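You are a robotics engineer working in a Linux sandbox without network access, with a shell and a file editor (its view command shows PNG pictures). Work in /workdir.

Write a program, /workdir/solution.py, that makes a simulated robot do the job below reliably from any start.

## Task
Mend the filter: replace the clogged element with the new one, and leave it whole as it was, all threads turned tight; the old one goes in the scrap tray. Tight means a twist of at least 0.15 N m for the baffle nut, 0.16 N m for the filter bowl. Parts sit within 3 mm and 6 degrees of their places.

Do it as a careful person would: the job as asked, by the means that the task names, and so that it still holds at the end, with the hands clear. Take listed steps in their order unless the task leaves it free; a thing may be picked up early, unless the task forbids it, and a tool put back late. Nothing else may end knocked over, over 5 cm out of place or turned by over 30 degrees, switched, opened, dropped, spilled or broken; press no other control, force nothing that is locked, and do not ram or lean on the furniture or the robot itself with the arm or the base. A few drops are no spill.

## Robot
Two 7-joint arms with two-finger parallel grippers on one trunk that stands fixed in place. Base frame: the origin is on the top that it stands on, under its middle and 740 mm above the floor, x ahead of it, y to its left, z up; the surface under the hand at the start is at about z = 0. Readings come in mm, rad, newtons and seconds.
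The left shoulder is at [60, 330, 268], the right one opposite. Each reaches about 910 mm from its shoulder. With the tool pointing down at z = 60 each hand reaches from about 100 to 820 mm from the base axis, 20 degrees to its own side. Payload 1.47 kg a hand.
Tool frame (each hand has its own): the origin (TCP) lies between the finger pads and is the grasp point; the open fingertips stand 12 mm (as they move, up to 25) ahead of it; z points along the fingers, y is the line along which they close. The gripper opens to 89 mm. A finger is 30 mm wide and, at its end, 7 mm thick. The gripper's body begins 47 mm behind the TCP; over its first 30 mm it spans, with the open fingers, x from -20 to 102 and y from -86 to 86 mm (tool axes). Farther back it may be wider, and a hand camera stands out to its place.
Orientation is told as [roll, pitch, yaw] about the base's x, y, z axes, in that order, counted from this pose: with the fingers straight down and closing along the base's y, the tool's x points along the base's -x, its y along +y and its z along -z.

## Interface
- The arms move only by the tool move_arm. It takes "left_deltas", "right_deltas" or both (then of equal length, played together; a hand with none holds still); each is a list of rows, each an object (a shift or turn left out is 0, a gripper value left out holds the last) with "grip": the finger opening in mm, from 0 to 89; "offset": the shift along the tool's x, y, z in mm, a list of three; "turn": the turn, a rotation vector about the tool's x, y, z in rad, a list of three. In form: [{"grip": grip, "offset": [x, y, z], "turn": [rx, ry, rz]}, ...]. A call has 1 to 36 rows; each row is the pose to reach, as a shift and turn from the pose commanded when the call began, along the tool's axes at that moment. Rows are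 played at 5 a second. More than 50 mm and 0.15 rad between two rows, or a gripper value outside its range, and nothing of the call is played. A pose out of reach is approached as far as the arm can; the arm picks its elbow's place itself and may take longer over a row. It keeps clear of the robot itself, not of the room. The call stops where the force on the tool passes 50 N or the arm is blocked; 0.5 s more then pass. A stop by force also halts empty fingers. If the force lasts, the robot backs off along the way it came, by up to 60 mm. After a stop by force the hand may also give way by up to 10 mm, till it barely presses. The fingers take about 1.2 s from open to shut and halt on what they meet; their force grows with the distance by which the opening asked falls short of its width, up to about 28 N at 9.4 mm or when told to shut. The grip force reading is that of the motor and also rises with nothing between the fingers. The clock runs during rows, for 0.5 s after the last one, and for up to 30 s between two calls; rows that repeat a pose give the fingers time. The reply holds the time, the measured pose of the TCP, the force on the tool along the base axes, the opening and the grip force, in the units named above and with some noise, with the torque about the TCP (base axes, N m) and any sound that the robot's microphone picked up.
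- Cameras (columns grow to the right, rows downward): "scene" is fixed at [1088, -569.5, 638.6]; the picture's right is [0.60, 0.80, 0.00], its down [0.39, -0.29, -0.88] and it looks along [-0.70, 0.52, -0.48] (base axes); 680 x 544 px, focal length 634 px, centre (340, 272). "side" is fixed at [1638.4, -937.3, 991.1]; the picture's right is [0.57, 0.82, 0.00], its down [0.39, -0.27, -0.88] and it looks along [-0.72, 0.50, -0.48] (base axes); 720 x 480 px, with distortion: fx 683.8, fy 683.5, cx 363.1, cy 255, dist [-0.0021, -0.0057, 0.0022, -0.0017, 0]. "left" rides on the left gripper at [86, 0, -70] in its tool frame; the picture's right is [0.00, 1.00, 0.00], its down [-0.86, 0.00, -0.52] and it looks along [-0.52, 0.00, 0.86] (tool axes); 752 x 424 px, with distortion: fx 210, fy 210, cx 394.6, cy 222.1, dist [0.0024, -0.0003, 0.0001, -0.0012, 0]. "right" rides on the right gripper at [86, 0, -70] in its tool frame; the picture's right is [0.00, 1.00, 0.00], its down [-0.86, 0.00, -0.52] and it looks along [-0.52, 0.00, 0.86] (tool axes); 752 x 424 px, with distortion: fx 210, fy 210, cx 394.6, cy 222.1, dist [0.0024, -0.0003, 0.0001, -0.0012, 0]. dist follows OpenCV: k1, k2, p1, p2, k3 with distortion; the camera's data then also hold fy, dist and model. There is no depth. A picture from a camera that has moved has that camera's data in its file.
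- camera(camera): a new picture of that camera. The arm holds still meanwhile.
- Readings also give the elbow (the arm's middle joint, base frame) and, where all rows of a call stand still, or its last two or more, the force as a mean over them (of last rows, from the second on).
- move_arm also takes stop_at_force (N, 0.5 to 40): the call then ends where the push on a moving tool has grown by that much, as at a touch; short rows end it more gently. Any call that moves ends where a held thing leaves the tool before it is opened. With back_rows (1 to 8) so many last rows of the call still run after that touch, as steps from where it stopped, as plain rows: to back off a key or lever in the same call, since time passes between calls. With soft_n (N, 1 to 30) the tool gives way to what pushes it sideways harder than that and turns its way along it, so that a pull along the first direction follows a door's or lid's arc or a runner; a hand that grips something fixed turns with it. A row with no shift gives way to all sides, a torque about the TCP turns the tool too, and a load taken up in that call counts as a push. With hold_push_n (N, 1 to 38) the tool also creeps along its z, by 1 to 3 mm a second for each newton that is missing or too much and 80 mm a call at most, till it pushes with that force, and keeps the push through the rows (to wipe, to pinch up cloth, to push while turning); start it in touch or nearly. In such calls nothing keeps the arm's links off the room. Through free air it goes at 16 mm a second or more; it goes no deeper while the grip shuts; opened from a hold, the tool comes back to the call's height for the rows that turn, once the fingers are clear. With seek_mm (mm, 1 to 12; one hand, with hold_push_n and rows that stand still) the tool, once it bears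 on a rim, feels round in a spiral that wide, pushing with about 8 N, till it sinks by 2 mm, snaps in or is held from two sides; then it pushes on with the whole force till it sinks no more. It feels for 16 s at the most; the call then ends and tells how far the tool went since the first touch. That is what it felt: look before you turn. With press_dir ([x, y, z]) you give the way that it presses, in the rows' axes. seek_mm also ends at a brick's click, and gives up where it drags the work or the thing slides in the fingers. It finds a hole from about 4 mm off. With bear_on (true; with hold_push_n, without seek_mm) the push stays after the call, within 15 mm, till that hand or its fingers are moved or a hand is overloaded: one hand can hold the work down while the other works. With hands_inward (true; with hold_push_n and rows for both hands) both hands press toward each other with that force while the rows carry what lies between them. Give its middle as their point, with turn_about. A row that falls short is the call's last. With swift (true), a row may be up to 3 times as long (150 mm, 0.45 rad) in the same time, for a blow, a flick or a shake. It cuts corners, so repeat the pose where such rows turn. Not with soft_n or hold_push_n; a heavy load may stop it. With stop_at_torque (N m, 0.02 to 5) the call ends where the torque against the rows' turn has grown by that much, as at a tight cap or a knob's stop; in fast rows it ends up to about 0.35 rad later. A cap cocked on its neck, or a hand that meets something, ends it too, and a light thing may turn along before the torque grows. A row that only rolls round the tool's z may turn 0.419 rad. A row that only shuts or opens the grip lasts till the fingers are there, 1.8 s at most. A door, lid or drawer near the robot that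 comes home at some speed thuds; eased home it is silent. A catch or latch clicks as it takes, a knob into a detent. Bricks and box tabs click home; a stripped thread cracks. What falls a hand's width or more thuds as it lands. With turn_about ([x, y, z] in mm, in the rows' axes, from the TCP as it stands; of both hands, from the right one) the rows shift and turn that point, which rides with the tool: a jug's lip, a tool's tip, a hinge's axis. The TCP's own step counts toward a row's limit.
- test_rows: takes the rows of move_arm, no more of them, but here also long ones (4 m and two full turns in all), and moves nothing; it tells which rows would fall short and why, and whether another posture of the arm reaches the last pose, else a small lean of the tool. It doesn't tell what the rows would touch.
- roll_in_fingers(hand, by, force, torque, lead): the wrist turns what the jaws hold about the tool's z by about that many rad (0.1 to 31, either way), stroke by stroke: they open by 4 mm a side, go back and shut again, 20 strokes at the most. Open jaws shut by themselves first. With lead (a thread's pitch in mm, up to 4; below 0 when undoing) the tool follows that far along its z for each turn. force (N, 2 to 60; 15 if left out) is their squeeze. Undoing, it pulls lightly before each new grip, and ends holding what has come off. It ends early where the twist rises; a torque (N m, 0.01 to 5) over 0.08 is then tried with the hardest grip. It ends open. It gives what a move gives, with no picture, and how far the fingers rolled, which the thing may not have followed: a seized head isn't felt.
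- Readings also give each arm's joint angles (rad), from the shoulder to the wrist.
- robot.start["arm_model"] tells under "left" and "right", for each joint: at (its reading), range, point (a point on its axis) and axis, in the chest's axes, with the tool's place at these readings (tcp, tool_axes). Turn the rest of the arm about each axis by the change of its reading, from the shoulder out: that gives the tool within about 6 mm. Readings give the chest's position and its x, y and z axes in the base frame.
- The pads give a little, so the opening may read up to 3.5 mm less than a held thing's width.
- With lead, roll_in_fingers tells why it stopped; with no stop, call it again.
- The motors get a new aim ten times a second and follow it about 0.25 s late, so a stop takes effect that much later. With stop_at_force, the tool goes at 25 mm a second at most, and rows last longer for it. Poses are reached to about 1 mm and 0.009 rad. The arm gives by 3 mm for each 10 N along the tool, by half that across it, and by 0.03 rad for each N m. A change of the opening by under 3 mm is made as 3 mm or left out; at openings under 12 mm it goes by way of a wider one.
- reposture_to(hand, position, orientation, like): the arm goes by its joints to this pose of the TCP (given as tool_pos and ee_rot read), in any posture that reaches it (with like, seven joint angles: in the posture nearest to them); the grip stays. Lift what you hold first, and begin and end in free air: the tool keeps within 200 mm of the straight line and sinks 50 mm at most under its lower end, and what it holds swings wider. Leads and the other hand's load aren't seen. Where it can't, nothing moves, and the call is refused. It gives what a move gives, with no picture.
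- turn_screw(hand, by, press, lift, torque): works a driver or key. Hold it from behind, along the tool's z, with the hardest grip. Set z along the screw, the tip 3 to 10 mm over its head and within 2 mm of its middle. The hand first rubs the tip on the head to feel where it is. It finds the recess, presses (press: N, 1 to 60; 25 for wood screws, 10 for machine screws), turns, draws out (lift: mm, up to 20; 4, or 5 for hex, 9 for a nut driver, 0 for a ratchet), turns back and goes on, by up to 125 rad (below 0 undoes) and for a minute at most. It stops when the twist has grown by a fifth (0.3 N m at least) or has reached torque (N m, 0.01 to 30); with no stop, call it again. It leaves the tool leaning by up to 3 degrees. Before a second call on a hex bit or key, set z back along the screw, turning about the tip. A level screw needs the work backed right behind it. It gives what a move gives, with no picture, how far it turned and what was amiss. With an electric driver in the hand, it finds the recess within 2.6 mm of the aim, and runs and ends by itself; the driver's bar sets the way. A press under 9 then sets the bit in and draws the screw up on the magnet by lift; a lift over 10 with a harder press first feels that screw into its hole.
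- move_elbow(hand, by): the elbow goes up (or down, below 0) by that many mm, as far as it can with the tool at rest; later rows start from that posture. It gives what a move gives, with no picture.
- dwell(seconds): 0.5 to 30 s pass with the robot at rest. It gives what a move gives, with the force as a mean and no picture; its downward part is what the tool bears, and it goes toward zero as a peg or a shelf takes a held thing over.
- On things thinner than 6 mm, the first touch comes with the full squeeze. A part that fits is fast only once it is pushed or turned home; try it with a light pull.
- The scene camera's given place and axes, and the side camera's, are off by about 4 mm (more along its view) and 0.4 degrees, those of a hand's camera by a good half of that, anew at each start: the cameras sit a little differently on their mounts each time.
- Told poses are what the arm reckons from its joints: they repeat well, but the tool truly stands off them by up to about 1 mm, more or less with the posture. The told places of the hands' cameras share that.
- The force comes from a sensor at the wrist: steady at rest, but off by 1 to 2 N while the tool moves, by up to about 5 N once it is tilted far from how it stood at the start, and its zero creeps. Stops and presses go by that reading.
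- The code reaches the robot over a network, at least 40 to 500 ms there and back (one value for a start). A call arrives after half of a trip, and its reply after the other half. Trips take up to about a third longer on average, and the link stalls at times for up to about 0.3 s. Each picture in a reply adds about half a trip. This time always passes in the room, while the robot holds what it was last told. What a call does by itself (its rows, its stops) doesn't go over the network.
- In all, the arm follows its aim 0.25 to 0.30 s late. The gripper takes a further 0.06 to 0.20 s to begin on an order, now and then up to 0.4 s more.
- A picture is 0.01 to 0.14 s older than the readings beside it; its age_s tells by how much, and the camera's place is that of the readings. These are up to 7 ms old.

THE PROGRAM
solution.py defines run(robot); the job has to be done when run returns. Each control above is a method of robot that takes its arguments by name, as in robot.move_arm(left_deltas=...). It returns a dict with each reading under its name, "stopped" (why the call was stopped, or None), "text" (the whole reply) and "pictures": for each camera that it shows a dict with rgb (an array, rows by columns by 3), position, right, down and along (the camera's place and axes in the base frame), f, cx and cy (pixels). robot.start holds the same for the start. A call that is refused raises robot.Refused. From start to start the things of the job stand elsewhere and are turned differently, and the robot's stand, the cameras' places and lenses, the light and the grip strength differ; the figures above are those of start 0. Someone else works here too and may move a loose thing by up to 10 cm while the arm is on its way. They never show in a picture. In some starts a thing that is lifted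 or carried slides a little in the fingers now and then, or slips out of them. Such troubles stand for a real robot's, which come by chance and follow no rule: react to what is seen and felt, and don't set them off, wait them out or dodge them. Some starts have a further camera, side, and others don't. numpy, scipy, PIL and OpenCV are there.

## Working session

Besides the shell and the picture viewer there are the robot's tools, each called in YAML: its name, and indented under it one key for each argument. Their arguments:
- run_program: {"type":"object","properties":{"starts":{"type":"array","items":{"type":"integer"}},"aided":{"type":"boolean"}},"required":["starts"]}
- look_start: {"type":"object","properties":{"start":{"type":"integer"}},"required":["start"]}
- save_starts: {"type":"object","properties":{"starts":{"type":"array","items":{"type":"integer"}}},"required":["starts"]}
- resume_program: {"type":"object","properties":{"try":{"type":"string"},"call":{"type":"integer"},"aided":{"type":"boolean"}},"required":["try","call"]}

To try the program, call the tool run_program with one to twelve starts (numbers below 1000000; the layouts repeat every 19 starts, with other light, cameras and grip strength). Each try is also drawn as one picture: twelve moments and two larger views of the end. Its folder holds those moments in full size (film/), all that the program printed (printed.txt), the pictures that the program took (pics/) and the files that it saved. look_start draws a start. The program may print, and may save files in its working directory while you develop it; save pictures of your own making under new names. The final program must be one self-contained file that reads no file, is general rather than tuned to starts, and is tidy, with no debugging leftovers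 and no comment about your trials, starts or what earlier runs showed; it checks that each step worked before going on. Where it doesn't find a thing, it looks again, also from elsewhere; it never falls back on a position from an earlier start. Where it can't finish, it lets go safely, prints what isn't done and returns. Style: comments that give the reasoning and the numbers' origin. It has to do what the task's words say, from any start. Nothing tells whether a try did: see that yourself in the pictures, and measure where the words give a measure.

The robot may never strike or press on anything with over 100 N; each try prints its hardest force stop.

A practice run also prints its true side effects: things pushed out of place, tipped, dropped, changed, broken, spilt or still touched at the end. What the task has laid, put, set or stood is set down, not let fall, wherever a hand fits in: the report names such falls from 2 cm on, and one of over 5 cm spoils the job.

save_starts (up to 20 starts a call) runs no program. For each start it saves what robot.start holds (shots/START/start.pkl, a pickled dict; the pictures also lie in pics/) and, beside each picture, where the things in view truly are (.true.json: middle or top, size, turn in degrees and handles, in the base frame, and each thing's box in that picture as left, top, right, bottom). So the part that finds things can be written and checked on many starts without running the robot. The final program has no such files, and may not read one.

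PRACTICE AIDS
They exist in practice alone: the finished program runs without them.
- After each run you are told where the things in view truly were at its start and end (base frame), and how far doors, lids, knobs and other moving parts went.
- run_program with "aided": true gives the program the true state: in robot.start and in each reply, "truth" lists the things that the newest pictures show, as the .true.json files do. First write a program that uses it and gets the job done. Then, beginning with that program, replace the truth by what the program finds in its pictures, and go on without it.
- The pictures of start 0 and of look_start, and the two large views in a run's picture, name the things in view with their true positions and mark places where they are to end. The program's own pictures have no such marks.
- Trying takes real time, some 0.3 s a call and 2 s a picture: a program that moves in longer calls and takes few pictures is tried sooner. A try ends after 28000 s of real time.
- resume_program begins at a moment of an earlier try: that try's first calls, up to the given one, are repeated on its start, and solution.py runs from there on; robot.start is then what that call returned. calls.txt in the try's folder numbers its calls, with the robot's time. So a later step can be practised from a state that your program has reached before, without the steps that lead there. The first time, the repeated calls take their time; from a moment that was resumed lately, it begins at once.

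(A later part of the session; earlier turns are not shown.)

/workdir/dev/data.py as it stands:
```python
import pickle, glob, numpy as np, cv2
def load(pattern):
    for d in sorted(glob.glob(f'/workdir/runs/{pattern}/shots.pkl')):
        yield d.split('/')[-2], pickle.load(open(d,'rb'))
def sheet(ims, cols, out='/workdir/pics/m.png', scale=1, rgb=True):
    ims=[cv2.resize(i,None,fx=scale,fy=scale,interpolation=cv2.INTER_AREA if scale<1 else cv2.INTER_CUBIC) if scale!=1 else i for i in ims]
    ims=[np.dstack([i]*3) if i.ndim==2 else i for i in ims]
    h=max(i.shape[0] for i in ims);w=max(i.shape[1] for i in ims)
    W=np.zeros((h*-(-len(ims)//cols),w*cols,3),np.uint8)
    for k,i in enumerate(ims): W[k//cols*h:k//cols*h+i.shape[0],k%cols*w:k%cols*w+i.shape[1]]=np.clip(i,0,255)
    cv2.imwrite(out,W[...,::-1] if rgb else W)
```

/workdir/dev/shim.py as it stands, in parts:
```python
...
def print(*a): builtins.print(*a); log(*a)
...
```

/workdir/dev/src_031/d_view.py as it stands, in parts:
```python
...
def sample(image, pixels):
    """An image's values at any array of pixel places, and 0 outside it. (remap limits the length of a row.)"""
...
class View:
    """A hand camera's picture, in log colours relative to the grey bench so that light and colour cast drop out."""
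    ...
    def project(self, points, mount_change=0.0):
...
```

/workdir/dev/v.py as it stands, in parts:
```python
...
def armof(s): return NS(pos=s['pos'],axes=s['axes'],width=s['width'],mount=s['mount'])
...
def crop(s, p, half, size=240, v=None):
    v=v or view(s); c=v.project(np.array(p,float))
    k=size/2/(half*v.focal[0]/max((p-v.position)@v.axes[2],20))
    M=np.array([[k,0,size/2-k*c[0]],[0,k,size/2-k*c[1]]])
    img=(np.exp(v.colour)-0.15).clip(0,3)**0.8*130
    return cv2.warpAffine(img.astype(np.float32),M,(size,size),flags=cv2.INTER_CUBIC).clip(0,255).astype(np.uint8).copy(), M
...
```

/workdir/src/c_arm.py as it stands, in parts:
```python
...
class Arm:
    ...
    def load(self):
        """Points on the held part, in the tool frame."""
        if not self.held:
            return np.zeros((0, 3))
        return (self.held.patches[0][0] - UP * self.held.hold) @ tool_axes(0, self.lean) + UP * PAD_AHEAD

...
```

run_program:
  starts: [115,132,137,138,139,140,141,142,143,144,145,146]
  aided: true

```text
start 115: the program ran to its end; ended at 1300 s after 409 calls; force stops 0; side effects: none; picture: runs/033_start115/film.png
truly, at the start (base frame, mm): new element middle [429.0, -139.0, 17.0], turned 120.0 degrees; baffle nut middle [207.0, -76.0, 103.0], turned -45.0 degrees; filter bowl middle [207.0, -76.0, 101.0], turned -45.0 degrees; bowl guard middle [207.0, -76.0, 82.0], turned -45.0 degrees; clogged element middle [207.0, -76.0, 79.0], turned -45.0 degrees; filter scrap top [85.0, 149.0, 4.0], turned -34.0 degrees; leaflet middle [490.0, 75.0, 133.0], turned -60.0 degrees
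truly, at the end (base frame, mm): new element middle [208.0, -76.0, 79.0], turned -171.0 degrees; baffle nut middle [207.0, -76.0, 103.0], turned -63.0 degrees; filter bowl middle [207.0, -76.0, 101.0], turned -31.0 degrees; bowl guard middle [207.0, -76.0, 82.0], turned 11.0 degrees; clogged element middle [86.0, 154.0, 17.0], turned 159.0 degrees; filter scrap top [85.0, 149.0, 4.0], turned -34.0 degrees
Setback: the bowl guard slipped out of the fingers.
DROPPED clogged element from [196. -17. 160.] to ([304.0, 135.0, 13.0], 90)
Setback: the clogged element slipped out of the fingers.
Setback: the bowl guard slipped out of the fingers.
Setback: the bowl guard didn't snap home.
Setback: the bowl guard slipped out of the fingers.
The filter is mended.

start 132: the program ran to its end; ended at 712 s after 350 calls; force stops 0; side effects: filter old was dropped, not set down; picture: runs/033_start132/film.png
truly, at the start (base frame, mm): new element middle [194.0, -278.0, 17.0], turned -4.0 degrees; baffle nut middle [193.0, -50.0, 103.0], turned -90.0 degrees; filter bowl middle [193.0, -50.0, 101.0], turned -90.0 degrees; bowl guard middle [193.0, -50.0, 82.0], turned -90.0 degrees; clogged element middle [193.0, -50.0, 79.0], turned -90.0 degrees; filter scrap top [284.0, 227.0, 4.0], turned -55.0 degrees; leaflet middle [501.0, -48.0, 133.0], turned -93.0 degrees; scrap tray middle [284.0, 227.0, 15.0], turned -55.0 degrees
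truly, at the end (base frame, mm): new element middle [194.0, -278.0, 17.0], turned -4.0 degrees; baffle nut middle [332.0, 90.0, 7.0], turned -77.0 degrees; filter bowl middle [313.0, -50.0, 51.0], turned -96.0 degrees; bowl guard middle [171.0, 118.0, 32.0], turned -71.0 degrees; clogged element middle [208.0, 91.0, 13.0], turned -148.0 degrees; filter scrap top [284.0, 227.0, 4.0], turned -55.0 degrees
DROPPED clogged element from [215.   6. 161.] to ([208.0, 91.0, 13.0], 90)
Setback: the clogged element slipped out of the fingers.
Setback: the clogged element is out of reach.
Setback: the clogged element is out of reach.
Setback: the clogged element is out of reach.
Setback: the clogged element isn't where it was.
Setback: the clogged element is out of reach.
Setback: the clogged element isn't where it was.
Setback: the clogged element is out of reach.
Not done: scrap the clogged element; fit the new element; screw on the baffle nut; screw on the filter bowl; snap on the bowl guard.

start 137: the program ran to its end; ended at 1007 s after 229 calls; force stops 0; side effects: none; picture: runs/033_start137/film.png
truly, at the start (base frame, mm): new element middle [424.0, -161.0, 17.0], turned 67.0 degrees; baffle nut middle [313.0, -182.0, 103.0], turned -45.0 degrees; filter bowl middle [313.0, -182.0, 101.0], turned -45.0 degrees; bowl guard middle [313.0, -182.0, 82.0], turned -45.0 degrees; clogged element middle [313.0, -182.0, 79.0], turned -45.0 degrees; filter scrap top [154.0, 95.0, 4.0], turned -23.0 degrees; leaflet middle [524.0, 116.0, 133.0], turned -65.0 degrees
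truly, at the end (base frame, mm): new element middle [313.0, -183.0, 79.0], turned 71.0 degrees; baffle nut middle [313.0, -182.0, 103.0], turned -70.0 degrees; filter bowl middle [313.0, -182.0, 101.0], turned -32.0 degrees; bowl guard middle [313.0, -182.0, 82.0], turned -45.0 degrees; clogged element middle [153.0, 87.0, 21.0], turned -13.0 degrees; filter scrap top [154.0, 95.0, 4.0], turned -23.0 degrees
DROPPED clogged element from [293. -77. 160.] to ([306.0, 26.0, 13.0], 90)
Setback: the clogged element slipped out of the fingers.
The filter is mended.

start 138: the program ran to its end; ended at 1122 s after 257 calls; force stops 0; side effects: none; picture: runs/033_start138/film.png
truly, at the start (base frame, mm): new element middle [488.0, -53.0, 17.0], turned -142.0 degrees; baffle nut middle [600.0, 57.0, 103.0], turned 180.0 degrees; filter bowl middle [600.0, 57.0, 101.0], turned 180.0 degrees; bowl guard middle [600.0, 57.0, 82.0], turned 180.0 degrees; clogged element middle [600.0, 57.0, 79.0], turned 180.0 degrees; filter scrap top [832.0, 154.0, 4.0], turned 147.0 degrees
truly, at the end (base frame, mm): new element middle [601.0, 57.0, 79.0], turned -136.0 degrees; baffle nut middle [600.0, 57.0, 103.0], turned 178.0 degrees; filter bowl middle [600.0, 57.0, 101.0], turned -168.0 degrees; bowl guard middle [600.0, 57.0, 82.0], turned 178.0 degrees; clogged element middle [823.0, 164.0, 17.0], turned 77.0 degrees; filter scrap top [834.0, 154.0, 4.0], turned 147.0 degrees
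DROPPED clogged element from [772. 139. 158.] to ([728.0, 24.0, 13.0], 90)
Setback: the clogged element slipped out of the fingers.
Setback: the clogged element is out of reach.
The filter is mended.

start 139: the program ran to its end; ended at 544 s after 248 calls; force stops 0; side effects: none; picture: runs/033_start139/film.png
truly, at the start (base frame, mm): new element middle [128.0, -91.0, 17.0], turned 119.0 degrees; baffle nut middle [193.0, -150.0, 103.0], turned -90.0 degrees; filter bowl middle [193.0, -150.0, 101.0], turned -90.0 degrees; bowl guard middle [193.0, -150.0, 82.0], turned -90.0 degrees; clogged element middle [193.0, -150.0, 79.0], turned -90.0 degrees; filter scrap top [192.0, 142.0, 4.0], turned -113.0 degrees; leaflet middle [590.0, -84.0, 133.0], turned -80.0 degrees; scrap tray middle [192.0, 142.0, 15.0], turned -113.0 degrees
truly, at the end (base frame, mm): new element middle [128.0, -91.0, 17.0], turned 119.0 degrees; baffle nut middle [193.0, -150.0, 103.0], turned -90.0 degrees; filter bowl middle [193.0, -150.0, 101.0], turned -90.0 degrees; bowl guard middle [709.0, -554.0, 27.0], turned 143.0 degrees; clogged element middle [193.0, -150.0, 79.0], turned -90.0 degrees; filter scrap top [192.0, 142.0, 4.0], turned -113.0 degrees
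DROPPED bowl guard from [ 275. -139.  215.] to ([318.0, -116.0, 27.0], 90)
Setback: the bowl guard slipped out of the fingers.
Setback: the bowl guard slipped out of the fingers.
Setback: the bowl guard is out of reach.
Setback: the bowl guard is out of reach.
Setback: the bowl guard is out of reach.
Setback: the bowl guard is out of reach.
Setback: the bowl guard is out of reach.
Setback: the bowl guard is out of reach.
Not done: take off the bowl guard; unscrew the filter bowl; unscrew the baffle nut; scrap the clogged element; fit the new element; screw on the baffle nut; screw on the filter bowl; snap on the bowl guard.

start 140: the program ran to its end; ended at 1075 s after 263 calls; force stops 0; side effects: none; picture: runs/033_start140/film.png
truly, at the start (base frame, mm): new element middle [514.0, -351.0, 17.0], turned 170.0 degrees; baffle nut middle [278.0, -146.0, 103.0], turned -45.0 degrees; filter bowl middle [278.0, -146.0, 101.0], turned -45.0 degrees; bowl guard middle [278.0, -146.0, 82.0], turned -45.0 degrees; clogged element middle [278.0, -146.0, 79.0], turned -45.0 degrees; filter scrap top [180.0, 86.0, 4.0], turned -81.0 degrees; leaflet middle [510.0, 89.0, 133.0], turned -51.0 degrees; scrap tray middle [180.0, 86.0, 15.0], turned -81.0 degrees
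truly, at the end (base frame, mm): new element middle [278.0, -147.0, 79.0], turned -144.0 degrees; baffle nut middle [278.0, -146.0, 103.0], turned -53.0 degrees; filter bowl middle [278.0, -146.0, 101.0], turned -31.0 degrees; bowl guard middle [278.0, -146.0, 82.0], turned -4.0 degrees; clogged element middle [179.0, 87.0, 21.0], turned -65.0 degrees; filter scrap top [180.0, 86.0, 4.0], turned -81.0 degrees
DROPPED bowl guard from [ 286. -154.  251.] to ([307.0, 10.0, 27.0], 90)
Setback: the bowl guard slipped out of the fingers.
Setback: the bowl guard isn't on the filter.
The filter is mended.

start 141: the program ran to its end; ended at 1109 s after 275 calls; force stops 0; side effects: none; picture: runs/033_start141/film.png
truly, at the start (base frame, mm): new element middle [538.0, 174.0, 17.0], turned -69.0 degrees; baffle nut middle [600.0, 57.0, 103.0], turned 180.0 degrees; filter bowl middle [600.0, 57.0, 101.0], turned 180.0 degrees; bowl guard middle [600.0, 57.0, 82.0], turned 180.0 degrees; clogged element middle [600.0, 57.0, 79.0], turned 180.0 degrees; filter scrap top [870.0, -4.0, 4.0], turned -173.0 degrees
truly, at the end (base frame, mm): new element middle [600.0, 56.0, 79.0], turned -78.0 degrees; baffle nut middle [600.0, 57.0, 103.0], turned 177.0 degrees; filter bowl middle [600.0, 57.0, 101.0], turned -74.0 degrees; bowl guard middle [600.0, 57.0, 82.0], turned -177.0 degrees; clogged element middle [851.0, -8.0, 21.0], turned -176.0 degrees; filter scrap top [870.0, -4.0, 4.0], turned -173.0 degrees
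DROPPED filter bowl from [507.  46. 201.] to ([425.0, 68.0, 24.0], 90)
Setback: the filter bowl slipped out of the fingers.
Setback: the filter bowl slipped out of the fingers.
Setback: the bowl guard didn't go on.
The filter is mended.

start 142: the program ran to its end; ended at 1211 s after 367 calls; force stops 0; side effects: none; picture: runs/033_start142/film.png
truly, at the start (base frame, mm): new element middle [618.0, -50.0, 17.0], turned -48.0 degrees; baffle nut middle [600.0, 57.0, 103.0], turned 180.0 degrees; filter bowl middle [600.0, 57.0, 101.0], turned 180.0 degrees; bowl guard middle [600.0, 57.0, 82.0], turned 180.0 degrees; clogged element middle [600.0, 57.0, 79.0], turned 180.0 degrees; filter scrap top [783.0, 122.0, 4.0], turned 161.0 degrees; leaflet middle [592.0, -322.0, 133.0], turned -171.0 degrees
truly, at the end (base frame, mm): new element middle [600.0, 57.0, 79.0], turned -23.0 degrees; baffle nut middle [600.0, 57.0, 103.0], turned 32.0 degrees; filter bowl middle [600.0, 57.0, 101.0], turned -158.0 degrees; bowl guard middle [600.0, 57.0, 82.0], turned 179.0 degrees; clogged element middle [767.0, 126.0, 21.0], turned -157.0 degrees; filter scrap top [783.0, 122.0, 4.0], turned 161.0 degrees
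DROPPED bowl guard from [603. 104. 252.] to ([473.0, 169.0, 32.0], 180)
Setback: the bowl guard slipped out of the fingers.
Setback: the bowl guard slipped out of the fingers.
Setback: the baffle nut slipped out of the fingers.
Setback: the fingers didn't get down round the baffle nut.
Setback: the bowl guard didn't snap home.
Setback: the bowl guard slipped out of the fingers.
The filter is mended.

start 143: the program ran to its end; ended at 995 s after 234 calls; force stops 0; side effects: none; picture: runs/033_start143/film.png
truly, at the start (base frame, mm): new element middle [378.0, -82.0, 17.0], turned 87.0 degrees; baffle nut middle [243.0, -111.0, 103.0], turned -45.0 degrees; filter bowl middle [243.0, -111.0, 101.0], turned -45.0 degrees; bowl guard middle [243.0, -111.0, 82.0], turned -45.0 degrees; clogged element middle [243.0, -111.0, 79.0], turned -45.0 degrees; filter scrap top [137.0, 87.0, 4.0], turned -84.0 degrees; leaflet middle [586.0, 61.0, 133.0], turned -31.0 degrees
truly, at the end (base frame, mm): new element middle [242.0, -111.0, 79.0], turned -96.0 degrees; baffle nut middle [243.0, -111.0, 103.0], turned -60.0 degrees; filter bowl middle [243.0, -111.0, 101.0], turned -33.0 degrees; bowl guard middle [243.0, -111.0, 82.0], turned -46.0 degrees; clogged element middle [136.0, 86.0, 21.0], turned -69.0 degrees; filter scrap top [137.0, 87.0, 4.0], turned -84.0 degrees
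DROPPED new element from [285. -96. 172.] to ([336.0, -44.0, 17.0], 180)
Setback: the new element slipped out of the fingers.
The filter is mended.

start 144: the program ran to its end; ended at 659 s after 208 calls; force stops 1, the hardest at 50 N; side effects: none; picture: runs/033_start144/film.png
truly, at the start (base frame, mm): new element middle [403.0, -256.0, 17.0], turned 147.0 degrees; baffle nut middle [313.0, -182.0, 103.0], turned -45.0 degrees; filter bowl middle [313.0, -182.0, 101.0], turned -45.0 degrees; bowl guard middle [313.0, -182.0, 82.0], turned -45.0 degrees; clogged element middle [313.0, -182.0, 79.0], turned -45.0 degrees; filter scrap top [179.0, -48.0, 4.0], turned -19.0 degrees; leaflet middle [540.0, -8.0, 133.0], turned -48.0 degrees; scrap tray middle [179.0, -48.0, 15.0], turned -19.0 degrees
truly, at the end (base frame, mm): new element middle [375.0, -230.0, 17.0], turned 151.0 degrees; baffle nut middle [472.0, -223.0, 7.0], turned -47.0 degrees; filter bowl middle [513.0, -342.0, 51.0], turned -66.0 degrees; bowl guard middle [373.0, -422.0, 32.0], turned -88.0 degrees; clogged element middle [180.0, -47.0, 21.0], turned -5.0 degrees; filter scrap top [179.0, -48.0, 4.0], turned -19.0 degrees
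DROPPED new element from [ 366. -219.  160.] to ([375.0, -230.0, 17.0], 0)
Setback: the new element slipped out of the fingers.
Setback: the fingers didn't get down round the new element.
Setback: the fingers didn't get down round the new element.
Setback: the fingers didn't get down round the new element.
Setback: the fingers didn't get down round the new element.
Setback: the fingers didn't get down round the new element.
Setback: the fingers didn't get down round the new element.
Setback: the new element is out of reach.
Not done: fit the new element; screw on the baffle nut; screw on the filter bowl; snap on the bowl guard.

start 145: the program ran to its end; ended at 806 s after 264 calls; force stops 0; side effects: none; picture: runs/033_start145/film.png
truly, at the start (base frame, mm): new element middle [623.0, -99.0, 17.0], turned -146.0 degrees; baffle nut middle [500.0, -57.0, 103.0], turned 0.0 degrees; filter bowl middle [500.0, -57.0, 101.0], turned 0.0 degrees; bowl guard middle [500.0, -57.0, 82.0], turned 0.0 degrees; clogged element middle [500.0, -57.0, 79.0], turned 0.0 degrees; filter scrap top [206.0, -23.0, 4.0], turned -13.0 degrees; leaflet middle [582.0, 218.0, 133.0], turned 8.0 degrees; scrap tray middle [206.0, -23.0, 15.0], turned -13.0 degrees
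truly, at the end (base frame, mm): new element middle [623.0, -99.0, 17.0], turned -146.0 degrees; baffle nut middle [360.0, -216.0, 7.0], turned -7.0 degrees; filter bowl middle [679.0, -256.0, 51.0], turned -14.0 degrees; bowl guard middle [500.0, -257.0, 32.0], turned -22.0 degrees; clogged element middle [347.0, -29.0, 17.0], turned -78.0 degrees; filter scrap top [206.0, -23.0, 4.0], turned -13.0 degrees
DROPPED clogged element from [401. -19. 160.] to ([283.0, 68.0, 13.0], 90)
Setback: the clogged element slipped out of the fingers.
Setback: the clogged element is out of reach.
Setback: the clogged element is out of reach.
Setback: the scrap tray isn't where it was.
Setback: the right arm can't get out of the way.
Setback: the right arm can't get out of the way.
Setback: the right arm can't get out of the way.
Setback: the right arm can't get out of the way.
Not done: scrap the clogged element; fit the new element; screw on the baffle nut; screw on the filter bowl; snap on the bowl guard.

start 146: the program ran to its end; ended at 1020 s after 234 calls; force stops 0; side effects: none; picture: runs/033_start146/film.png
truly, at the start (base frame, mm): new element middle [457.0, -343.0, 17.0], turned 13.0 degrees; baffle nut middle [207.0, -217.0, 103.0], turned -45.0 degrees; filter bowl middle [207.0, -217.0, 101.0], turned -45.0 degrees; bowl guard middle [207.0, -217.0, 82.0], turned -45.0 degrees; clogged element middle [207.0, -217.0, 79.0], turned -45.0 degrees; filter scrap top [104.0, 102.0, 4.0], turned -67.0 degrees; leaflet middle [511.0, -69.0, 133.0], turned -32.0 degrees
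truly, at the end (base frame, mm): new element middle [207.0, -217.0, 79.0], turned 49.0 degrees; baffle nut middle [207.0, -217.0, 103.0], turned -58.0 degrees; filter bowl middle [207.0, -217.0, 101.0], turned -47.0 degrees; bowl guard middle [207.0, -217.0, 82.0], turned -45.0 degrees; clogged element middle [104.0, 103.0, 21.0], turned -35.0 degrees; filter scrap top [104.0, 102.0, 4.0], turned -67.0 degrees
DROPPED new element from [ 395. -278.  168.] to ([422.0, -297.0, 17.0], 0)
Setback: the new element slipped out of the fingers.
The filter is mended.
```

```bash
cd /workdir; for s in 115 139 141 142; do echo == $s; grep -B4 "^Setback: .* slipped" runs/033_start$s/log.txt | grep -v "^--$" | grep -v "shot\|fit \|search" | cut -c1-230; done
```

```text
== 115
  66.7 r move [207.5, -76.3, 237.7] roll=3.14 t=-0.00 w=54.4 F=[-0.1, 0.5, -0.2] J=[1.1, -0.0, -0.0] 
>> put_down right _
-- plan _ 120 66.3 -> [368.14, -296.17, 66.0, 3.25, 0.0] cpu 0.0
  70.8 r move [368.5, -295.4, 185.4] roll=3.14 t=-0.00 w=40.0 F=[-0.1, 0.1, 0.1] J=[0.5, -0.4, -0.2] ['heard: thud', 'stopped in row 17 (right hand): the held thing left the tool; the commanded pose is now the measured one']
Setback: the bowl guard slipped out of the fingers.
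>> put_down right _ scrap tray
-- plan _ 120 37.6 -> [82.44, 154.5, 39.0, 4.04, 0.0] cpu 0.0
  534.2 r move [175.3, 34.2, 159.7] roll=2.85 t=0.00 w=0.0 F=[-0.3, 0.2, 0.1] J=[1.0, 0.3, 0.1] 
DROPPED clogged element from [196. -17. 160.] to ([304.0, 135.0, 13.0], 90)
Setback: the clogged element slipped out of the fingers.
-- in_hand right [0.0, 0.0, 66.0] (2.5,2.5) -> [-0.62, -0.42, 66.0] cpu 0.1
  985.5 r move [367.9, -294.6, 185.6] roll=3.15 t=0.01 w=32.4 F=[0.0, 0.3, 0.5] J=[0.2, -0.1, -0.1] ['heard: thud', 'stopped in row 10 (right hand): the held thing left the tool; the commanded pose is now the measured one']
Setback: the bowl guard slipped out of the fingers.
-- in_hand right [0.0, 0.0, 66.0] (2.5,2.5) -> [0.3, -0.14, 66.0] cpu 0.1
  1177.0 r move [350.1, -235.4, 185.7] roll=3.14 t=-0.00 w=53.6 F=[-0.2, 0.7, 0.1] J=[0.1, 0.2, 0.1] 
-- plan _ 127.0 54.3 -> [208.14, -76.17, 116.0, 4.18, 0.0] cpu 0.0
  1179.6 r move [271.4, -121.2, 239.5] roll=3.14 t=0.01 w=10.1 F=[0.1, 0.9, 0.3] J=[0.4, 0.3, 0.2] ['heard: thud', 'stopped in row 8 (right hand): the held thing left the tool; the commanded pose is now the measured one']
Setback: the bowl guard slipped out of the fingers.
== 139
>> put_down right _
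-- plan _ 120 66.3 -> [352.51, -150.42, 66.0, 3.69, 0.0] cpu 0.0
  61.1 r move [321.5, -143.6, 197.7] roll=3.14 t=-0.00 w=0.0 F=[0.3, -0.5, -0.4] J=[0.7, -0.1, -0.0] ['heard: thud, thud']
DROPPED bowl guard from [ 275. -139.  215.] to ([318.0, -116.0, 27.0], 90)
Setback: the bowl guard slipped out of the fingers.
>> put_down right _
-- plan _ 120 66.3 -> [390.64, -180.65, 60.0, 4.53, 1.05] cpu 0.0
  97.4 r move [365.8, -165.9, 173.7] roll=3.04 t=0.51 w=54.1 F=[0.5, 0.5, -0.8] J=[0.6, -0.1, -0.3] 
  100.0 r move [384.4, -175.6, 177.7] roll=3.80 t=0.88 w=0.3 F=[0.4, 1.1, -1.8] J=[1.1, -1.2, -0.4] ['heard: thud', 'stopped in row 8 (right hand): the held thing left the tool; the commanded pose is now the measured one']
Setback: the bowl guard slipped out of the fingers.
== 141
>> put_down left _
-- plan _ 120 58.4 -> [379.05, 56.87, 75.0, 2.43, 0.0] cpu 0.0
  228.7 l move [452.6, 47.1, 198.9] roll=3.14 t=0.00 w=0.0 F=[-0.2, 0.0, 0.1] J=[0.6, 0.1, -0.0] ['heard: thud']
DROPPED filter bowl from [507.  46. 201.] to ([425.0, 68.0, 24.0], 90)
Setback: the filter bowl slipped out of the fingers.
  250.6 l move [411.7, 54.4, 102.2] roll=1.53 t=-0.53 w=69.9 F=[-0.1, -0.1, 0.1] J=[0.7, 0.2, -0.7] 
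  255.2 l move [412.3, 54.2, 33.8] roll=1.53 t=-0.52 w=69.9 F=[-0.2, 0.0, 0.3] J=[0.7, 0.1, -0.8] 
  257.5 l move [412.3, 54.2, 34.0] roll=1.53 t=-0.52 w=46.0 F=[-0.2, -0.1, 0.6] J=[0.7, 0.1, -0.8] 
  259.8 l move [412.4, 54.3, 148.6] roll=1.53 t=-0.52 w=30.4 F=[-0.4, -0.1, 0.3] J=[0.7, 0.2, -0.6] ['stopped in row 9 (left hand): the held thing left the tool; the commanded pose is now the measured one']
Setback: the filter bowl slipped out of the fingers.
== 142
>> put_down left _
-- plan _ 120 66.3 -> [580.39, 257.57, 66.0, 3.0, 0.0] cpu 0.0
  57.7 l move [601.2, 141.3, 231.3] roll=3.14 t=0.00 w=0.0 F=[0.3, -0.1, -0.1] J=[0.9, -0.6, 0.3] ['heard: thud']
DROPPED bowl guard from [603. 104. 252.] to ([473.0, 169.0, 32.0], 180)
Setback: the bowl guard slipped out of the fingers.
  72.1 l move [474.4, 168.4, 105.6] roll=3.15 t=0.00 w=78.7 F=[0.2, -0.2, 0.0] J=[1.0, -0.6, 0.1] 
  75.0 l move [475.1, 168.9, 65.7] roll=3.14 t=0.00 w=78.7 F=[0.2, -0.2, 0.0] J=[1.0, -0.6, 0.2] 
  77.2 l move [475.1, 168.9, 65.9] roll=3.14 t=0.00 w=54.4 F=[0.1, -0.1, 0.2] J=[1.0, -0.6, 0.2] 
  79.6 l move [474.5, 167.9, 165.3] roll=3.14 t=0.00 w=0.0 F=[0.2, -0.3, 0.0] J=[1.0, -0.6, -0.0] ['stopped in row 8 (left hand): the held thing left the tool; the commanded pose is now the measured one']
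Setback: the bowl guard slipped out of the fingers.
-- in_hand left [0.0, 0.0, 29.0] (2.5,2.5) -> [1.1, -0.71, 28.99] cpu 0.1
  606.1 l move [401.2, 258.5, 149.7] roll=3.14 t=0.00 w=25.0 F=[-0.4, 0.1, 0.1] J=[0.2, 0.0, 0.0] 
-- plan _ 34.0 24.8 -> [600.39, 57.57, 125.0, 2.67, 0.0] cpu 0.0
  609.3 l move [578.4, 90.9, 167.8] roll=3.14 t=-0.00 w=0.0 F=[-0.3, 0.1, 0.2] J=[0.3, 0.2, -0.1] ['heard: thud', 'stopped in row 13 (left hand): the held thing left the tool; the commanded pose is now the measured one']
Setback: the baffle nut slipped out of the fingers.
  1149.6 l move [585.1, 258.1, 77.5] roll=3.18 t=-0.53 w=78.4 F=[-0.2, 0.8, 1.3] J=[0.3, -0.3, 0.2] 
  1152.7 l move [585.2, 257.9, 37.4] roll=3.18 t=-0.53 w=78.4 F=[-0.2, 0.5, 1.2] J=[0.3, -0.3, 0.2] 
  1154.9 l move [585.4, 257.5, 37.6] roll=3.19 t=-0.52 w=54.1 F=[-0.2, 0.8, 1.5] J=[0.3, -0.3, 0.2] 
  1157.6 l move [585.5, 258.7, 151.8] roll=3.19 t=-0.52 w=7.7 F=[-0.3, 1.0, 1.1] J=[0.3, -0.3, 0.2] ['stopped in row 9 (left hand): the held thing left the tool; the commanded pose is now the measured one']
Setback: the bowl guard slipped out of the fingers.
```

```bash
cd /workdir && awk '/DROPPED/{f=1} f' runs/033_start144/log.txt | grep -v "shot\|   fit \|search" | cut -c1-210 | head -48
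```

```text
DROPPED new element from [ 366. -219.  160.] to ([375.0, -230.0, 17.0], 0)
Setback: the new element slipped out of the fingers.
>> back_off
  514.6 r move [335.8, -195.2, 172.8] roll=3.07 t=0.00 w=14.0 F=[0.0, -0.3, 0.1] J=[0.4, 0.0, 0.0] 
  516.8 r move [336.3, -195.4, 250.6] roll=3.07 t=0.00 w=14.0 F=[0.1, -0.3, 0.2] J=[0.4, 0.0, 0.0] 
>> mount new element
>> locate new element
  518.4 r move [336.2, -195.9, 259.3] roll=3.14 t=0.00 w=88.3 F=[0.4, -0.3, 0.2] J=[0.5, -0.0, 0.0] 
-- go_to [336.31, -195.43, 238.6] 260 3.14 -> True cpu 0.0
>> pick right new element _
-- plan _ 120 49.6 -> None cpu 0.0
>> set_aside new element
>> locate new element
>> pick right new element _
-- plan _ 120 49.6 -> [370.67, -227.81, 33.6, 2.5, 0.49] cpu 0.0
  523.6 r move [369.9, -227.7, 153.3] roll=2.19 t=0.49 w=49.7 F=[-0.8, -0.4, 0.2] J=[-0.0, 0.6, -0.2] 
-- review right new element -> False cpu 0.5
  525.8 r move [370.9, -227.8, 89.6] roll=2.19 t=0.49 w=49.7 F=[-0.4, -0.5, -0.2] J=[-0.3, 0.9, -0.3] 
  527.3 r move [370.8, -227.3, 74.9] roll=2.18 t=0.48 w=49.7 F=[-0.1, -0.6, -0.1] J=[-0.4, 1.0, -0.4] 
  529.4 r move [370.8, -228.0, 53.8] roll=2.19 t=0.49 w=49.7 F=[-1.1, -1.0, 1.4] J=[-0.6, 1.2, -0.5] ["stopped in row 7 (right hand): the force on the tool changed by as much as was asked; the commanded pose no
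Setback: the fingers didn't get down round the new element.
>> back_off
  530.8 r move [370.9, -228.0, 53.8] roll=2.19 t=0.49 w=63.7 F=[-0.4, -0.5, 0.5] J=[-0.6, 1.2, -0.5] 
  535.0 r move [371.6, -227.3, 250.4] roll=2.18 t=0.49 w=63.7 F=[-0.4, -0.1, -0.1] J=[0.0, 0.5, -0.1] 
>> mount new element
>> locate new element
>> pick right new element _
-- plan _ 120 49.6 -> None cpu 0.0
>> set_aside new element
>> locate new element
>> pick right new element _
-- plan _ 120 49.6 -> None cpu 0.0
>> pick right new element _
-- plan _ 120 49.6 -> None cpu 0.1
>> pick left new element _
  538.8 r move [402.5, -399.0, 539.1] roll=2.19 t=-0.01 w=88.3 F=[-0.3, -0.4, 0.0] J=[-0.3, 0.0, 0.0] 
-- go_to [403.45, -397.42, 540.0] 540.0 2.18 -> True cpu 0.0
-- plan _ 120 49.6 -> [373.13, -229.2, 34.59, 2.4, 0.26] cpu 0.0
  545.8 l move [373.3, -228.6, 155.0] roll=3.45 t=0.26 w=49.9 F=[-0.2, 0.1, -0.3] J=[1.0, 0.1, -0.2] 
-- review left new element -> False cpu 1.0
  548.5 l move [373.0, -229.0, 90.5] roll=3.45 t=0.27 w=49.9 F=[-0.2, 0.3, -0.3] J=[1.0, 0.1, -0.3] 
  550.0 l move [373.0, -228.7, 75.4] roll=3.46 t=0.26 w=49.9 F=[0.0, 0.2, -0.2] J=[1.0, 0.1, -0.3] 
  553.0 l move [372.6, -229.7, 41.2] roll=3.46 t=0.26 w=49.9 F=[0.1, 0.5, -0.3] J=[1.0, 0.1, -0.3] ["stopped in row 12 (left hand): the force on the tool changed by as much as was asked; the commanded pose now 
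Setback: the fingers didn't get down round the new element.
>> back_off
  554.4 l move [372.5, -229.7, 41.2] roll=3.46 t=0.26 w=63.9 F=[0.0, 0.7, -0.5] J=[1.0, 0.1, -0.3] 
  558.6 l move [372.3, -229.0, 250.3] roll=3.46 t=0.26 w=63.9 F=[0.1, 0.2, -0.7] J=[0.9, 0.2, -0.2] 
>> unwind
```

```bash
cd /workdir && awk '/DROPPED/{f=1} f' runs/033_start145/log.txt | grep -v "shot\|   fit \(b\|fi\|new\)\|-- go_to.*True" | cut -c1-170 | head -120 | awk '{ if ($0 ~ /-> None/) {n++; if (n%4!=1) next}; print}'
```

```text
DROPPED clogged element from [401. -19. 160.] to ([283.0, 68.0, 13.0], 90)
Setback: the clogged element slipped out of the fingers.
>> back_off
  504.4 r move [344.5, -9.2, 159.1] roll=3.14 t=0.00 w=14.0 F=[0.2, 0.0, 0.0] J=[0.4, 0.5, 0.0] 
  506.9 r move [345.5, -9.2, 250.2] roll=3.14 t=0.00 w=14.0 F=[0.1, -0.1, -0.2] J=[0.3, 0.5, 0.1] 
>> scrap clogged element
>> locate clogged element
  508.8 r move [345.3, -9.1, 259.7] roll=3.14 t=0.00 w=88.4 F=[-0.2, 0.5, 0.0] J=[0.3, 0.5, 0.1] 
   search clogged element 7811 [376.43, 133.04, 0.0, 0.0, 0.0] s=0.23
   search clogged element 36103 [170.54, 44.33, 13.0, 1.48, 1.57] s=0.13
  514.9 r move [345.6, -8.6, 259.7] roll=1.60 t=-0.00 w=88.4 F=[0.3, 0.4, -0.1] J=[0.2, 0.6, 0.1] 
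   search clogged element 7811 [301.41, 48.15, 0.0, 0.0, 0.0] s=0.21
   search clogged element 36103 [278.86, 50.51, 13.0, 0.95, 1.57] s=0.19
  523.6 r move [345.1, -9.3, 260.1] roll=4.57 t=0.00 w=88.4 F=[0.2, 0.2, 0.3] J=[0.5, 0.3, 0.1] 
  525.5 r move [345.8, -9.6, 259.9] roll=4.70 t=-0.00 w=88.4 F=[0.3, 0.4, -0.2] J=[0.5, 0.3, 0.1] 
   search clogged element 7811 [249.01, -73.46, 4.0, 0.0, 0.0] s=0.24
   search clogged element 36103 [290.74, 55.75, 13.0, 2.17, 1.57] s=0.34
   search clogged element 9255 [376.36, 133.13, 0.0, 0.0, 0.0] s=0.24
   search clogged element 42790 [484.34, -227.06, 13.0, 4.43, 1.57] s=0.32
  534.3 r move [595.4, -8.1, 259.6] roll=3.14 t=-0.01 w=88.4 F=[0.0, 0.9, -0.1] J=[0.5, 0.1, -0.1] 
   search clogged element 7181 [432.87, 86.15, 0.0, 0.0, 0.0] s=0.12
   search clogged element 33154 [434.04, -91.22, 13.0, 1.73, 1.57] s=0.18
-- go_to [470.46, 207.34, 238.2] 260 3.14 -> False cpu 0.0
-- go_to [220.46, 207.34, 238.2] 260 3.14 -> False cpu 0.0
  538.6 r move [470.2, -225.8, 259.9] roll=3.14 t=0.00 w=88.4 F=[-0.1, 0.7, -0.1] J=[0.2, -0.0, 0.0] 
   search clogged element 8903 [294.82, -48.29, 0.0, 0.0, 0.0] s=0.22
   search clogged element 41190 [286.51, -35.13, 13.0, 4.77, 1.57] s=0.13
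>> survey _
  547.2 l move [343.6, 125.1, 539.8] roll=3.14 t=-0.00 w=88.8 F=[0.4, 0.1, -0.7] J=[0.6, 0.0, 0.0] 
  550.8 r move [364.6, -157.0, 539.7] roll=3.14 t=-0.00 w=88.4 F=[0.4, 0.7, -0.4] J=[0.4, 0.1, 0.0] 
   search clogged element 95345 [877.72, 468.85, 0.0, 0.0, 0.0] s=0.30
   search clogged element 434540 [5.01, -279.29, 13.0, 3.98, 1.57] s=0.33
  560.4 l move [343.6, 124.6, 540.1] roll=2.01 t=0.00 w=88.8 F=[0.3, 0.1, -0.5] J=[0.7, -0.0, -0.0] 
  564.3 r move [364.8, -158.3, 539.3] roll=2.01 t=0.00 w=88.4 F=[0.3, 0.4, -0.2] J=[0.2, 0.2, 0.0] 
   search clogged element 95345 [-93.51, -303.45, 0.0, 0.0, 0.0] s=0.36
   search clogged element 434540 [1152.96, -203.43, 13.0, 4.6, 1.57] s=0.38
  576.0 l move [344.0, 125.0, 540.0] roll=4.29 t=-0.00 w=88.8 F=[0.4, 0.0, -0.3] J=[0.4, 0.2, 0.0] 
  582.7 r move [364.4, -158.3, 540.0] roll=4.29 t=0.00 w=88.4 F=[0.0, 0.5, -0.4] J=[0.4, 0.1, 0.0] 
   search clogged element 95345 [-98.21, 332.44, 0.0, 0.0, 0.0] s=0.37
   search clogged element 434540 [1156.16, -231.17, 13.0, 4.73, 1.57] s=0.37
   search clogged element 95345 [-98.39, 332.2, 0.0, 0.0, 0.0] s=0.37
   search clogged element 434540 [1157.72, -231.31, 13.0, 4.72, 1.57] s=0.36
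-- plan _ 120 37.6 -> [205.66, -21.47, 39.0, 4.27, 0.0] cpu 0.2
>> locate clogged element
>> pick right clogged element _
-- plan _ 120 49.6 -> None cpu 0.0
>> pick right clogged element _
Setback: the clogged element is out of reach.
>> back_off
>> scrap clogged element
>> locate clogged element
  597.3 r move [362.9, -158.4, 260.3] roll=3.14 t=-0.01 w=88.4 F=[0.1, 0.5, -0.4] J=[0.3, 0.2, 0.1] 
   search clogged element 8535 [301.83, 39.58, 0.0, 0.0, 0.0] s=0.22
   search clogged element 39674 [208.1, -115.32, 13.0, 1.61, 1.57] s=0.15
  603.5 r move [364.6, -158.9, 260.0] roll=1.60 t=-0.00 w=88.4 F=[0.3, 0.8, -0.1] J=[-0.0, 0.4, 0.2] 
   search clogged element 8535 [299.1, 37.2, 0.0, 0.0, 0.0] s=0.34
   search clogged element 39674 [269.21, 49.93, 13.0, 0.45, 1.57] s=0.31
  612.4 r move [364.3, -158.0, 259.8] roll=4.57 t=0.00 w=88.4 F=[-0.2, 0.5, 0.1] J=[0.5, -0.0, -0.0] 
  614.3 r move [364.3, -158.2, 260.1] roll=4.70 t=-0.00 w=88.4 F=[0.1, 0.5, 0.1] J=[0.5, -0.0, -0.0] 
   search clogged element 8535 [428.88, -93.53, 0.0, 0.0, 0.0] s=0.22
   search clogged element 39674 [230.97, -102.71, 13.0, 2.84, 1.57] s=0.22
   search clogged element 10553 [469.94, -252.31, 0.0, 0.0, 0.0] s=0.30
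   search clogged element 47508 [268.48, 51.71, 13.0, 0.49, 1.57] s=0.26
  623.6 r move [615.2, -157.9, 260.4] roll=3.15 t=0.00 w=88.4 F=[-0.2, 0.8, -0.2] J=[0.4, -0.1, 0.0] 
   search clogged element 8770 [546.79, -104.13, 0.0, 0.0, 0.0] s=0.14
   search clogged element 40520 [653.24, -81.02, 13.0, 4.62, 1.57] s=0.07
  628.1 r move [490.4, 58.6, 258.9] roll=3.14 t=-0.00 w=88.4 F=[0.1, 0.5, -0.1] J=[0.6, 0.1, -0.0] 
   search clogged element 6041 [309.47, 81.81, 0.0, 0.0, 0.0] s=0.22
   search clogged element 27881 [293.64, 54.03, 13.0, 2.12, 1.57] s=0.38
-- go_to [239.53, 58.25, 528.0] 260 3.14 -> False cpu 0.0
  634.3 r move [489.1, -374.6, 259.8] roll=3.14 t=-0.00 w=88.4 F=[0.2, 0.5, -0.1] J=[0.2, -0.3, -0.0] 
   search clogged element 9708 [534.23, -393.03, 0.0, 0.0, 0.0] s=0.16
   search clogged element 44841 [423.2, -424.44, 13.0, 1.59, 1.57] s=0.15
>> survey _
  639.5 l move [343.0, 124.7, 539.9] roll=3.15 t=-0.00 w=88.8 F=[0.3, 0.3, -0.5] J=[0.6, 0.0, -0.0] 
  643.8 r move [365.2, -157.1, 538.9] roll=3.14 t=-0.00 w=88.4 F=[0.3, 0.4, 0.0] J=[0.5, 0.0, 0.0] 
   search clogged element 95345 [-4.29, -291.99, 0.0, 0.0, 0.0] s=0.27
   search clogged element 434540 [4.64, -294.86, 13.0, 3.18, 1.57] s=0.35
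  653.1 l move [343.9, 125.1, 540.1] roll=2.00 t=0.00 w=88.8 F=[0.4, 0.3, -0.6] J=[0.7, -0.1, -0.0] 
  657.0 r move [364.5, -158.0, 540.1] roll=2.00 t=0.00 w=88.4 F=[0.4, 0.5, -0.1] J=[0.4, 0.1, 0.0] 
   search clogged element 95345 [-102.18, -309.95, 0.0, 0.0, 0.0] s=0.37
   search clogged element 434540 [1152.66, 400.81, 13.0, 4.97, 1.57] s=0.32
  668.2 l move [343.8, 125.2, 540.1] roll=4.30 t=0.00 w=88.8 F=[0.2, -0.1, -0.5] J=[0.5, 0.1, 0.0] 
  674.9 r move [365.0, -158.1, 539.5] roll=4.30 t=0.00 w=88.4 F=[0.0, 0.3, 0.1] J=[0.5, -0.0, -0.0] 
   search clogged element 95345 [-99.93, 334.13, 0.0, 0.0, 0.0] s=0.36
   search clogged element 434540 [1160.27, -231.44, 13.0, 4.68, 1.57] s=0.36
   search clogged element 95345 [-100.06, 334.59, 0.0, 0.0, 0.0] s=0.36
   search clogged element 434540 [1159.92, -231.38, 13.0, 4.67, 1.57] s=0.37
-- plan _ 120 37.6 -> [205.66, -21.47, 39.0, 4.27, 0.0] cpu 0.2
>> locate clogged element
>> pick right clogged element _
>> pick right clogged element _
Setback: the clogged element is out of reach.
>> back_off
>> scrap clogged element
>> locate clogged element
  689.6 r move [365.0, -158.5, 259.7] roll=3.15 t=-0.01 w=88.4 F=[0.5, 0.3, -0.3] J=[0.4, 0.1, 0.0] 
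   search clogged element 8530 [302.74, 39.54, 0.0, 0.0, 0.0] s=0.23
   search clogged element 39709 [163.66, -72.9, 13.0, 4.36, 1.57] s=0.17
  695.8 r move [364.9, -158.0, 260.2] roll=1.60 t=0.01 w=88.4 F=[0.4, 0.3, -0.3] J=[0.1, 0.3, 0.1] 
   search clogged element 8530 [298.36, 37.02, 0.0, 0.0, 0.0] s=0.34
   search clogged element 39709 [268.87, 51.03, 13.0, 0.51, 1.57] s=0.30
  704.6 r move [364.9, -158.8, 260.0] roll=4.57 t=0.01 w=88.4 F=[0.0, 0.2, -0.2] J=[0.7, -0.1, -0.1] 
  706.5 r move [365.0, -157.4, 259.9] roll=4.70 t=-0.01 w=88.4 F=[-0.2, 0.8, -0.3] J=[0.7, -0.2, -0.1] 
   search clogged element 8530 [428.42, -28.7, 0.0, 0.0, 0.0] s=0.21
   search clogged element 39709 [218.95, -119.57, 13.0, 1.43, 1.57] s=0.20
   search clogged element 10552 [298.13, 37.07, 0.0, 0.0, 0.0] s=0.29
   search clogged element 47538 [267.39, 52.72, 13.0, 0.44, 1.57] s=0.27
  715.5 r move [615.1, -157.1, 259.9] roll=3.15 t=-0.01 w=88.4 F=[-0.2, 0.7, 0.0] J=[0.5, -0.2, 0.1] 
   search clogged element 8767 [572.81, -99.45, 0.0, 0.0, 0.0] s=0.14
   search clogged element 40524 [654.68, -108.86, 13.0, 1.67, 1.57] s=0.07
  719.9 r move [490.5, 58.4, 259.1] roll=3.14 t=-0.00 w=88.4 F=[-0.1, 0.5, -0.3] J=[0.8, -0.1, 0.0] 
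   search clogged element 6032 [517.8, -4.36, 0.0, 0.0, 0.0] s=0.23
   search clogged element 27866 [293.68, 53.86, 13.0, 2.12, 1.57] s=0.38
-- plan _ 120 37.6 -> [205.66, -21.47, 39.0, 4.27, 0.0] cpu 0.2
>> locate clogged element
>> pick right clogged element _
```

```bash
cd /workdir && cat > dev/t_oldcol.py <<'EOF'
import sys; sys.path.insert(0,'dev')
from v import *
ims=[]; 
for pat in ('033_start145','033_start132','033_start137','033_start138','033_start115','029_start131','033_start140','033_start143'):
    for name,shots in load(pat):
        n=0
        for i,s in enumerate(shots):
            t=s['truth'].get('clogged element')
            if not t or s['held']=='clogged element' or t['centre'][2]>30: continue
            c=np.array(t['centre'],float)
            if np.hypot(*(c-s['pos'])[:2])>200 or s['pos'][2]>300: continue
            v=View(s['pic'],armof(s)); px=v.project(c)
            if sample(v.clear,px[None])[0]<.99: continue
            col=sample(v.colour,px[None])[0]
            im,M=crop(s,c,60,160,v=v); cv2.putText(im,f"{name[-3:]} {i}",(2,12),0,.4,(255,255,0)); ims.append(im)
            print(name,i,t['tilt'],c[2],np.round(col,2).tolist())
            n+=1
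            if n==4: break
sheet(ims,8)
EOF
python3 dev/t_oldcol.py
```

```text
033_start145 12 90 13.0 [-0.1599999964237213, -0.4000000059604645, -0.550000011920929]
033_start145 13 90 13.0 [-0.27000001072883606, -0.49000000953674316, -0.6299999952316284]
033_start145 14 90 13.0 [-0.4399999976158142, -0.6200000047683716, -0.7599999904632568]
033_start145 44 90 13.0 [0.03999999910593033, -0.20999999344348907, -0.3799999952316284]
033_start132 12 90 13.0 [-0.1899999976158142, -0.4000000059604645, -0.550000011920929]
033_start132 13 90 13.0 [-0.009999999776482582, -0.23999999463558197, -0.4099999964237213]
033_start132 14 90 13.0 [-0.10000000149011612, -0.3199999928474426, -0.4699999988079071]
033_start132 15 90 13.0 [-0.05000000074505806, -0.25, -0.4300000071525574]
033_start137 12 90 13.0 [-0.23000000417232513, -0.4399999976158142, -0.5899999737739563]
033_start137 13 90 13.0 [-0.03999999910593033, -0.27000001072883606, -0.4300000071525574]
033_start137 14 90 13.0 [-0.20999999344348907, -0.41999998688697815, -0.5699999928474426]
033_start137 15 90 13.0 [-0.3700000047683716, -0.550000011920929, -0.6800000071525574]
033_start138 24 90 13.0 [-0.11999999731779099, -0.3499999940395355, -0.5]
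033_start138 25 90 13.0 [-0.2199999988079071, -0.4399999976158142, -0.5899999737739563]
033_start138 27 90 17.0 [-0.5899999737739563, -0.75, -0.8299999833106995]
033_start115 18 90 13.0 [-0.10999999940395355, -0.3400000035762787, -0.5]
033_start115 19 90 13.0 [-0.3499999940395355, -0.550000011920929, -0.699999988079071]
033_start115 20 90 13.0 [-0.3700000047683716, -0.5600000023841858, -0.699999988079071]
033_start115 23 90 17.0 [-0.4000000059604645, -0.5899999737739563, -0.7300000190734863]
029_start131 12 90 17.0 [-0.009999999776482582, -0.23000000417232513, -0.4099999964237213]
029_start131 21 90 17.0 [0.09000000357627869, -0.11999999731779099, -0.28999999165534973]
029_start131 22 90 17.0 [0.05000000074505806, -0.1599999964237213, -0.33000001311302185]
029_start131 23 90 17.0 [-0.20000000298023224, -0.41999998688697815, -0.550000011920929]
033_start140 13 0 21.0 [-0.18000000715255737, -0.4000000059604645, -0.5600000023841858]
033_start143 13 0 21.0 [-0.2800000011920929, -0.47999998927116394, -0.6100000143051147]
```

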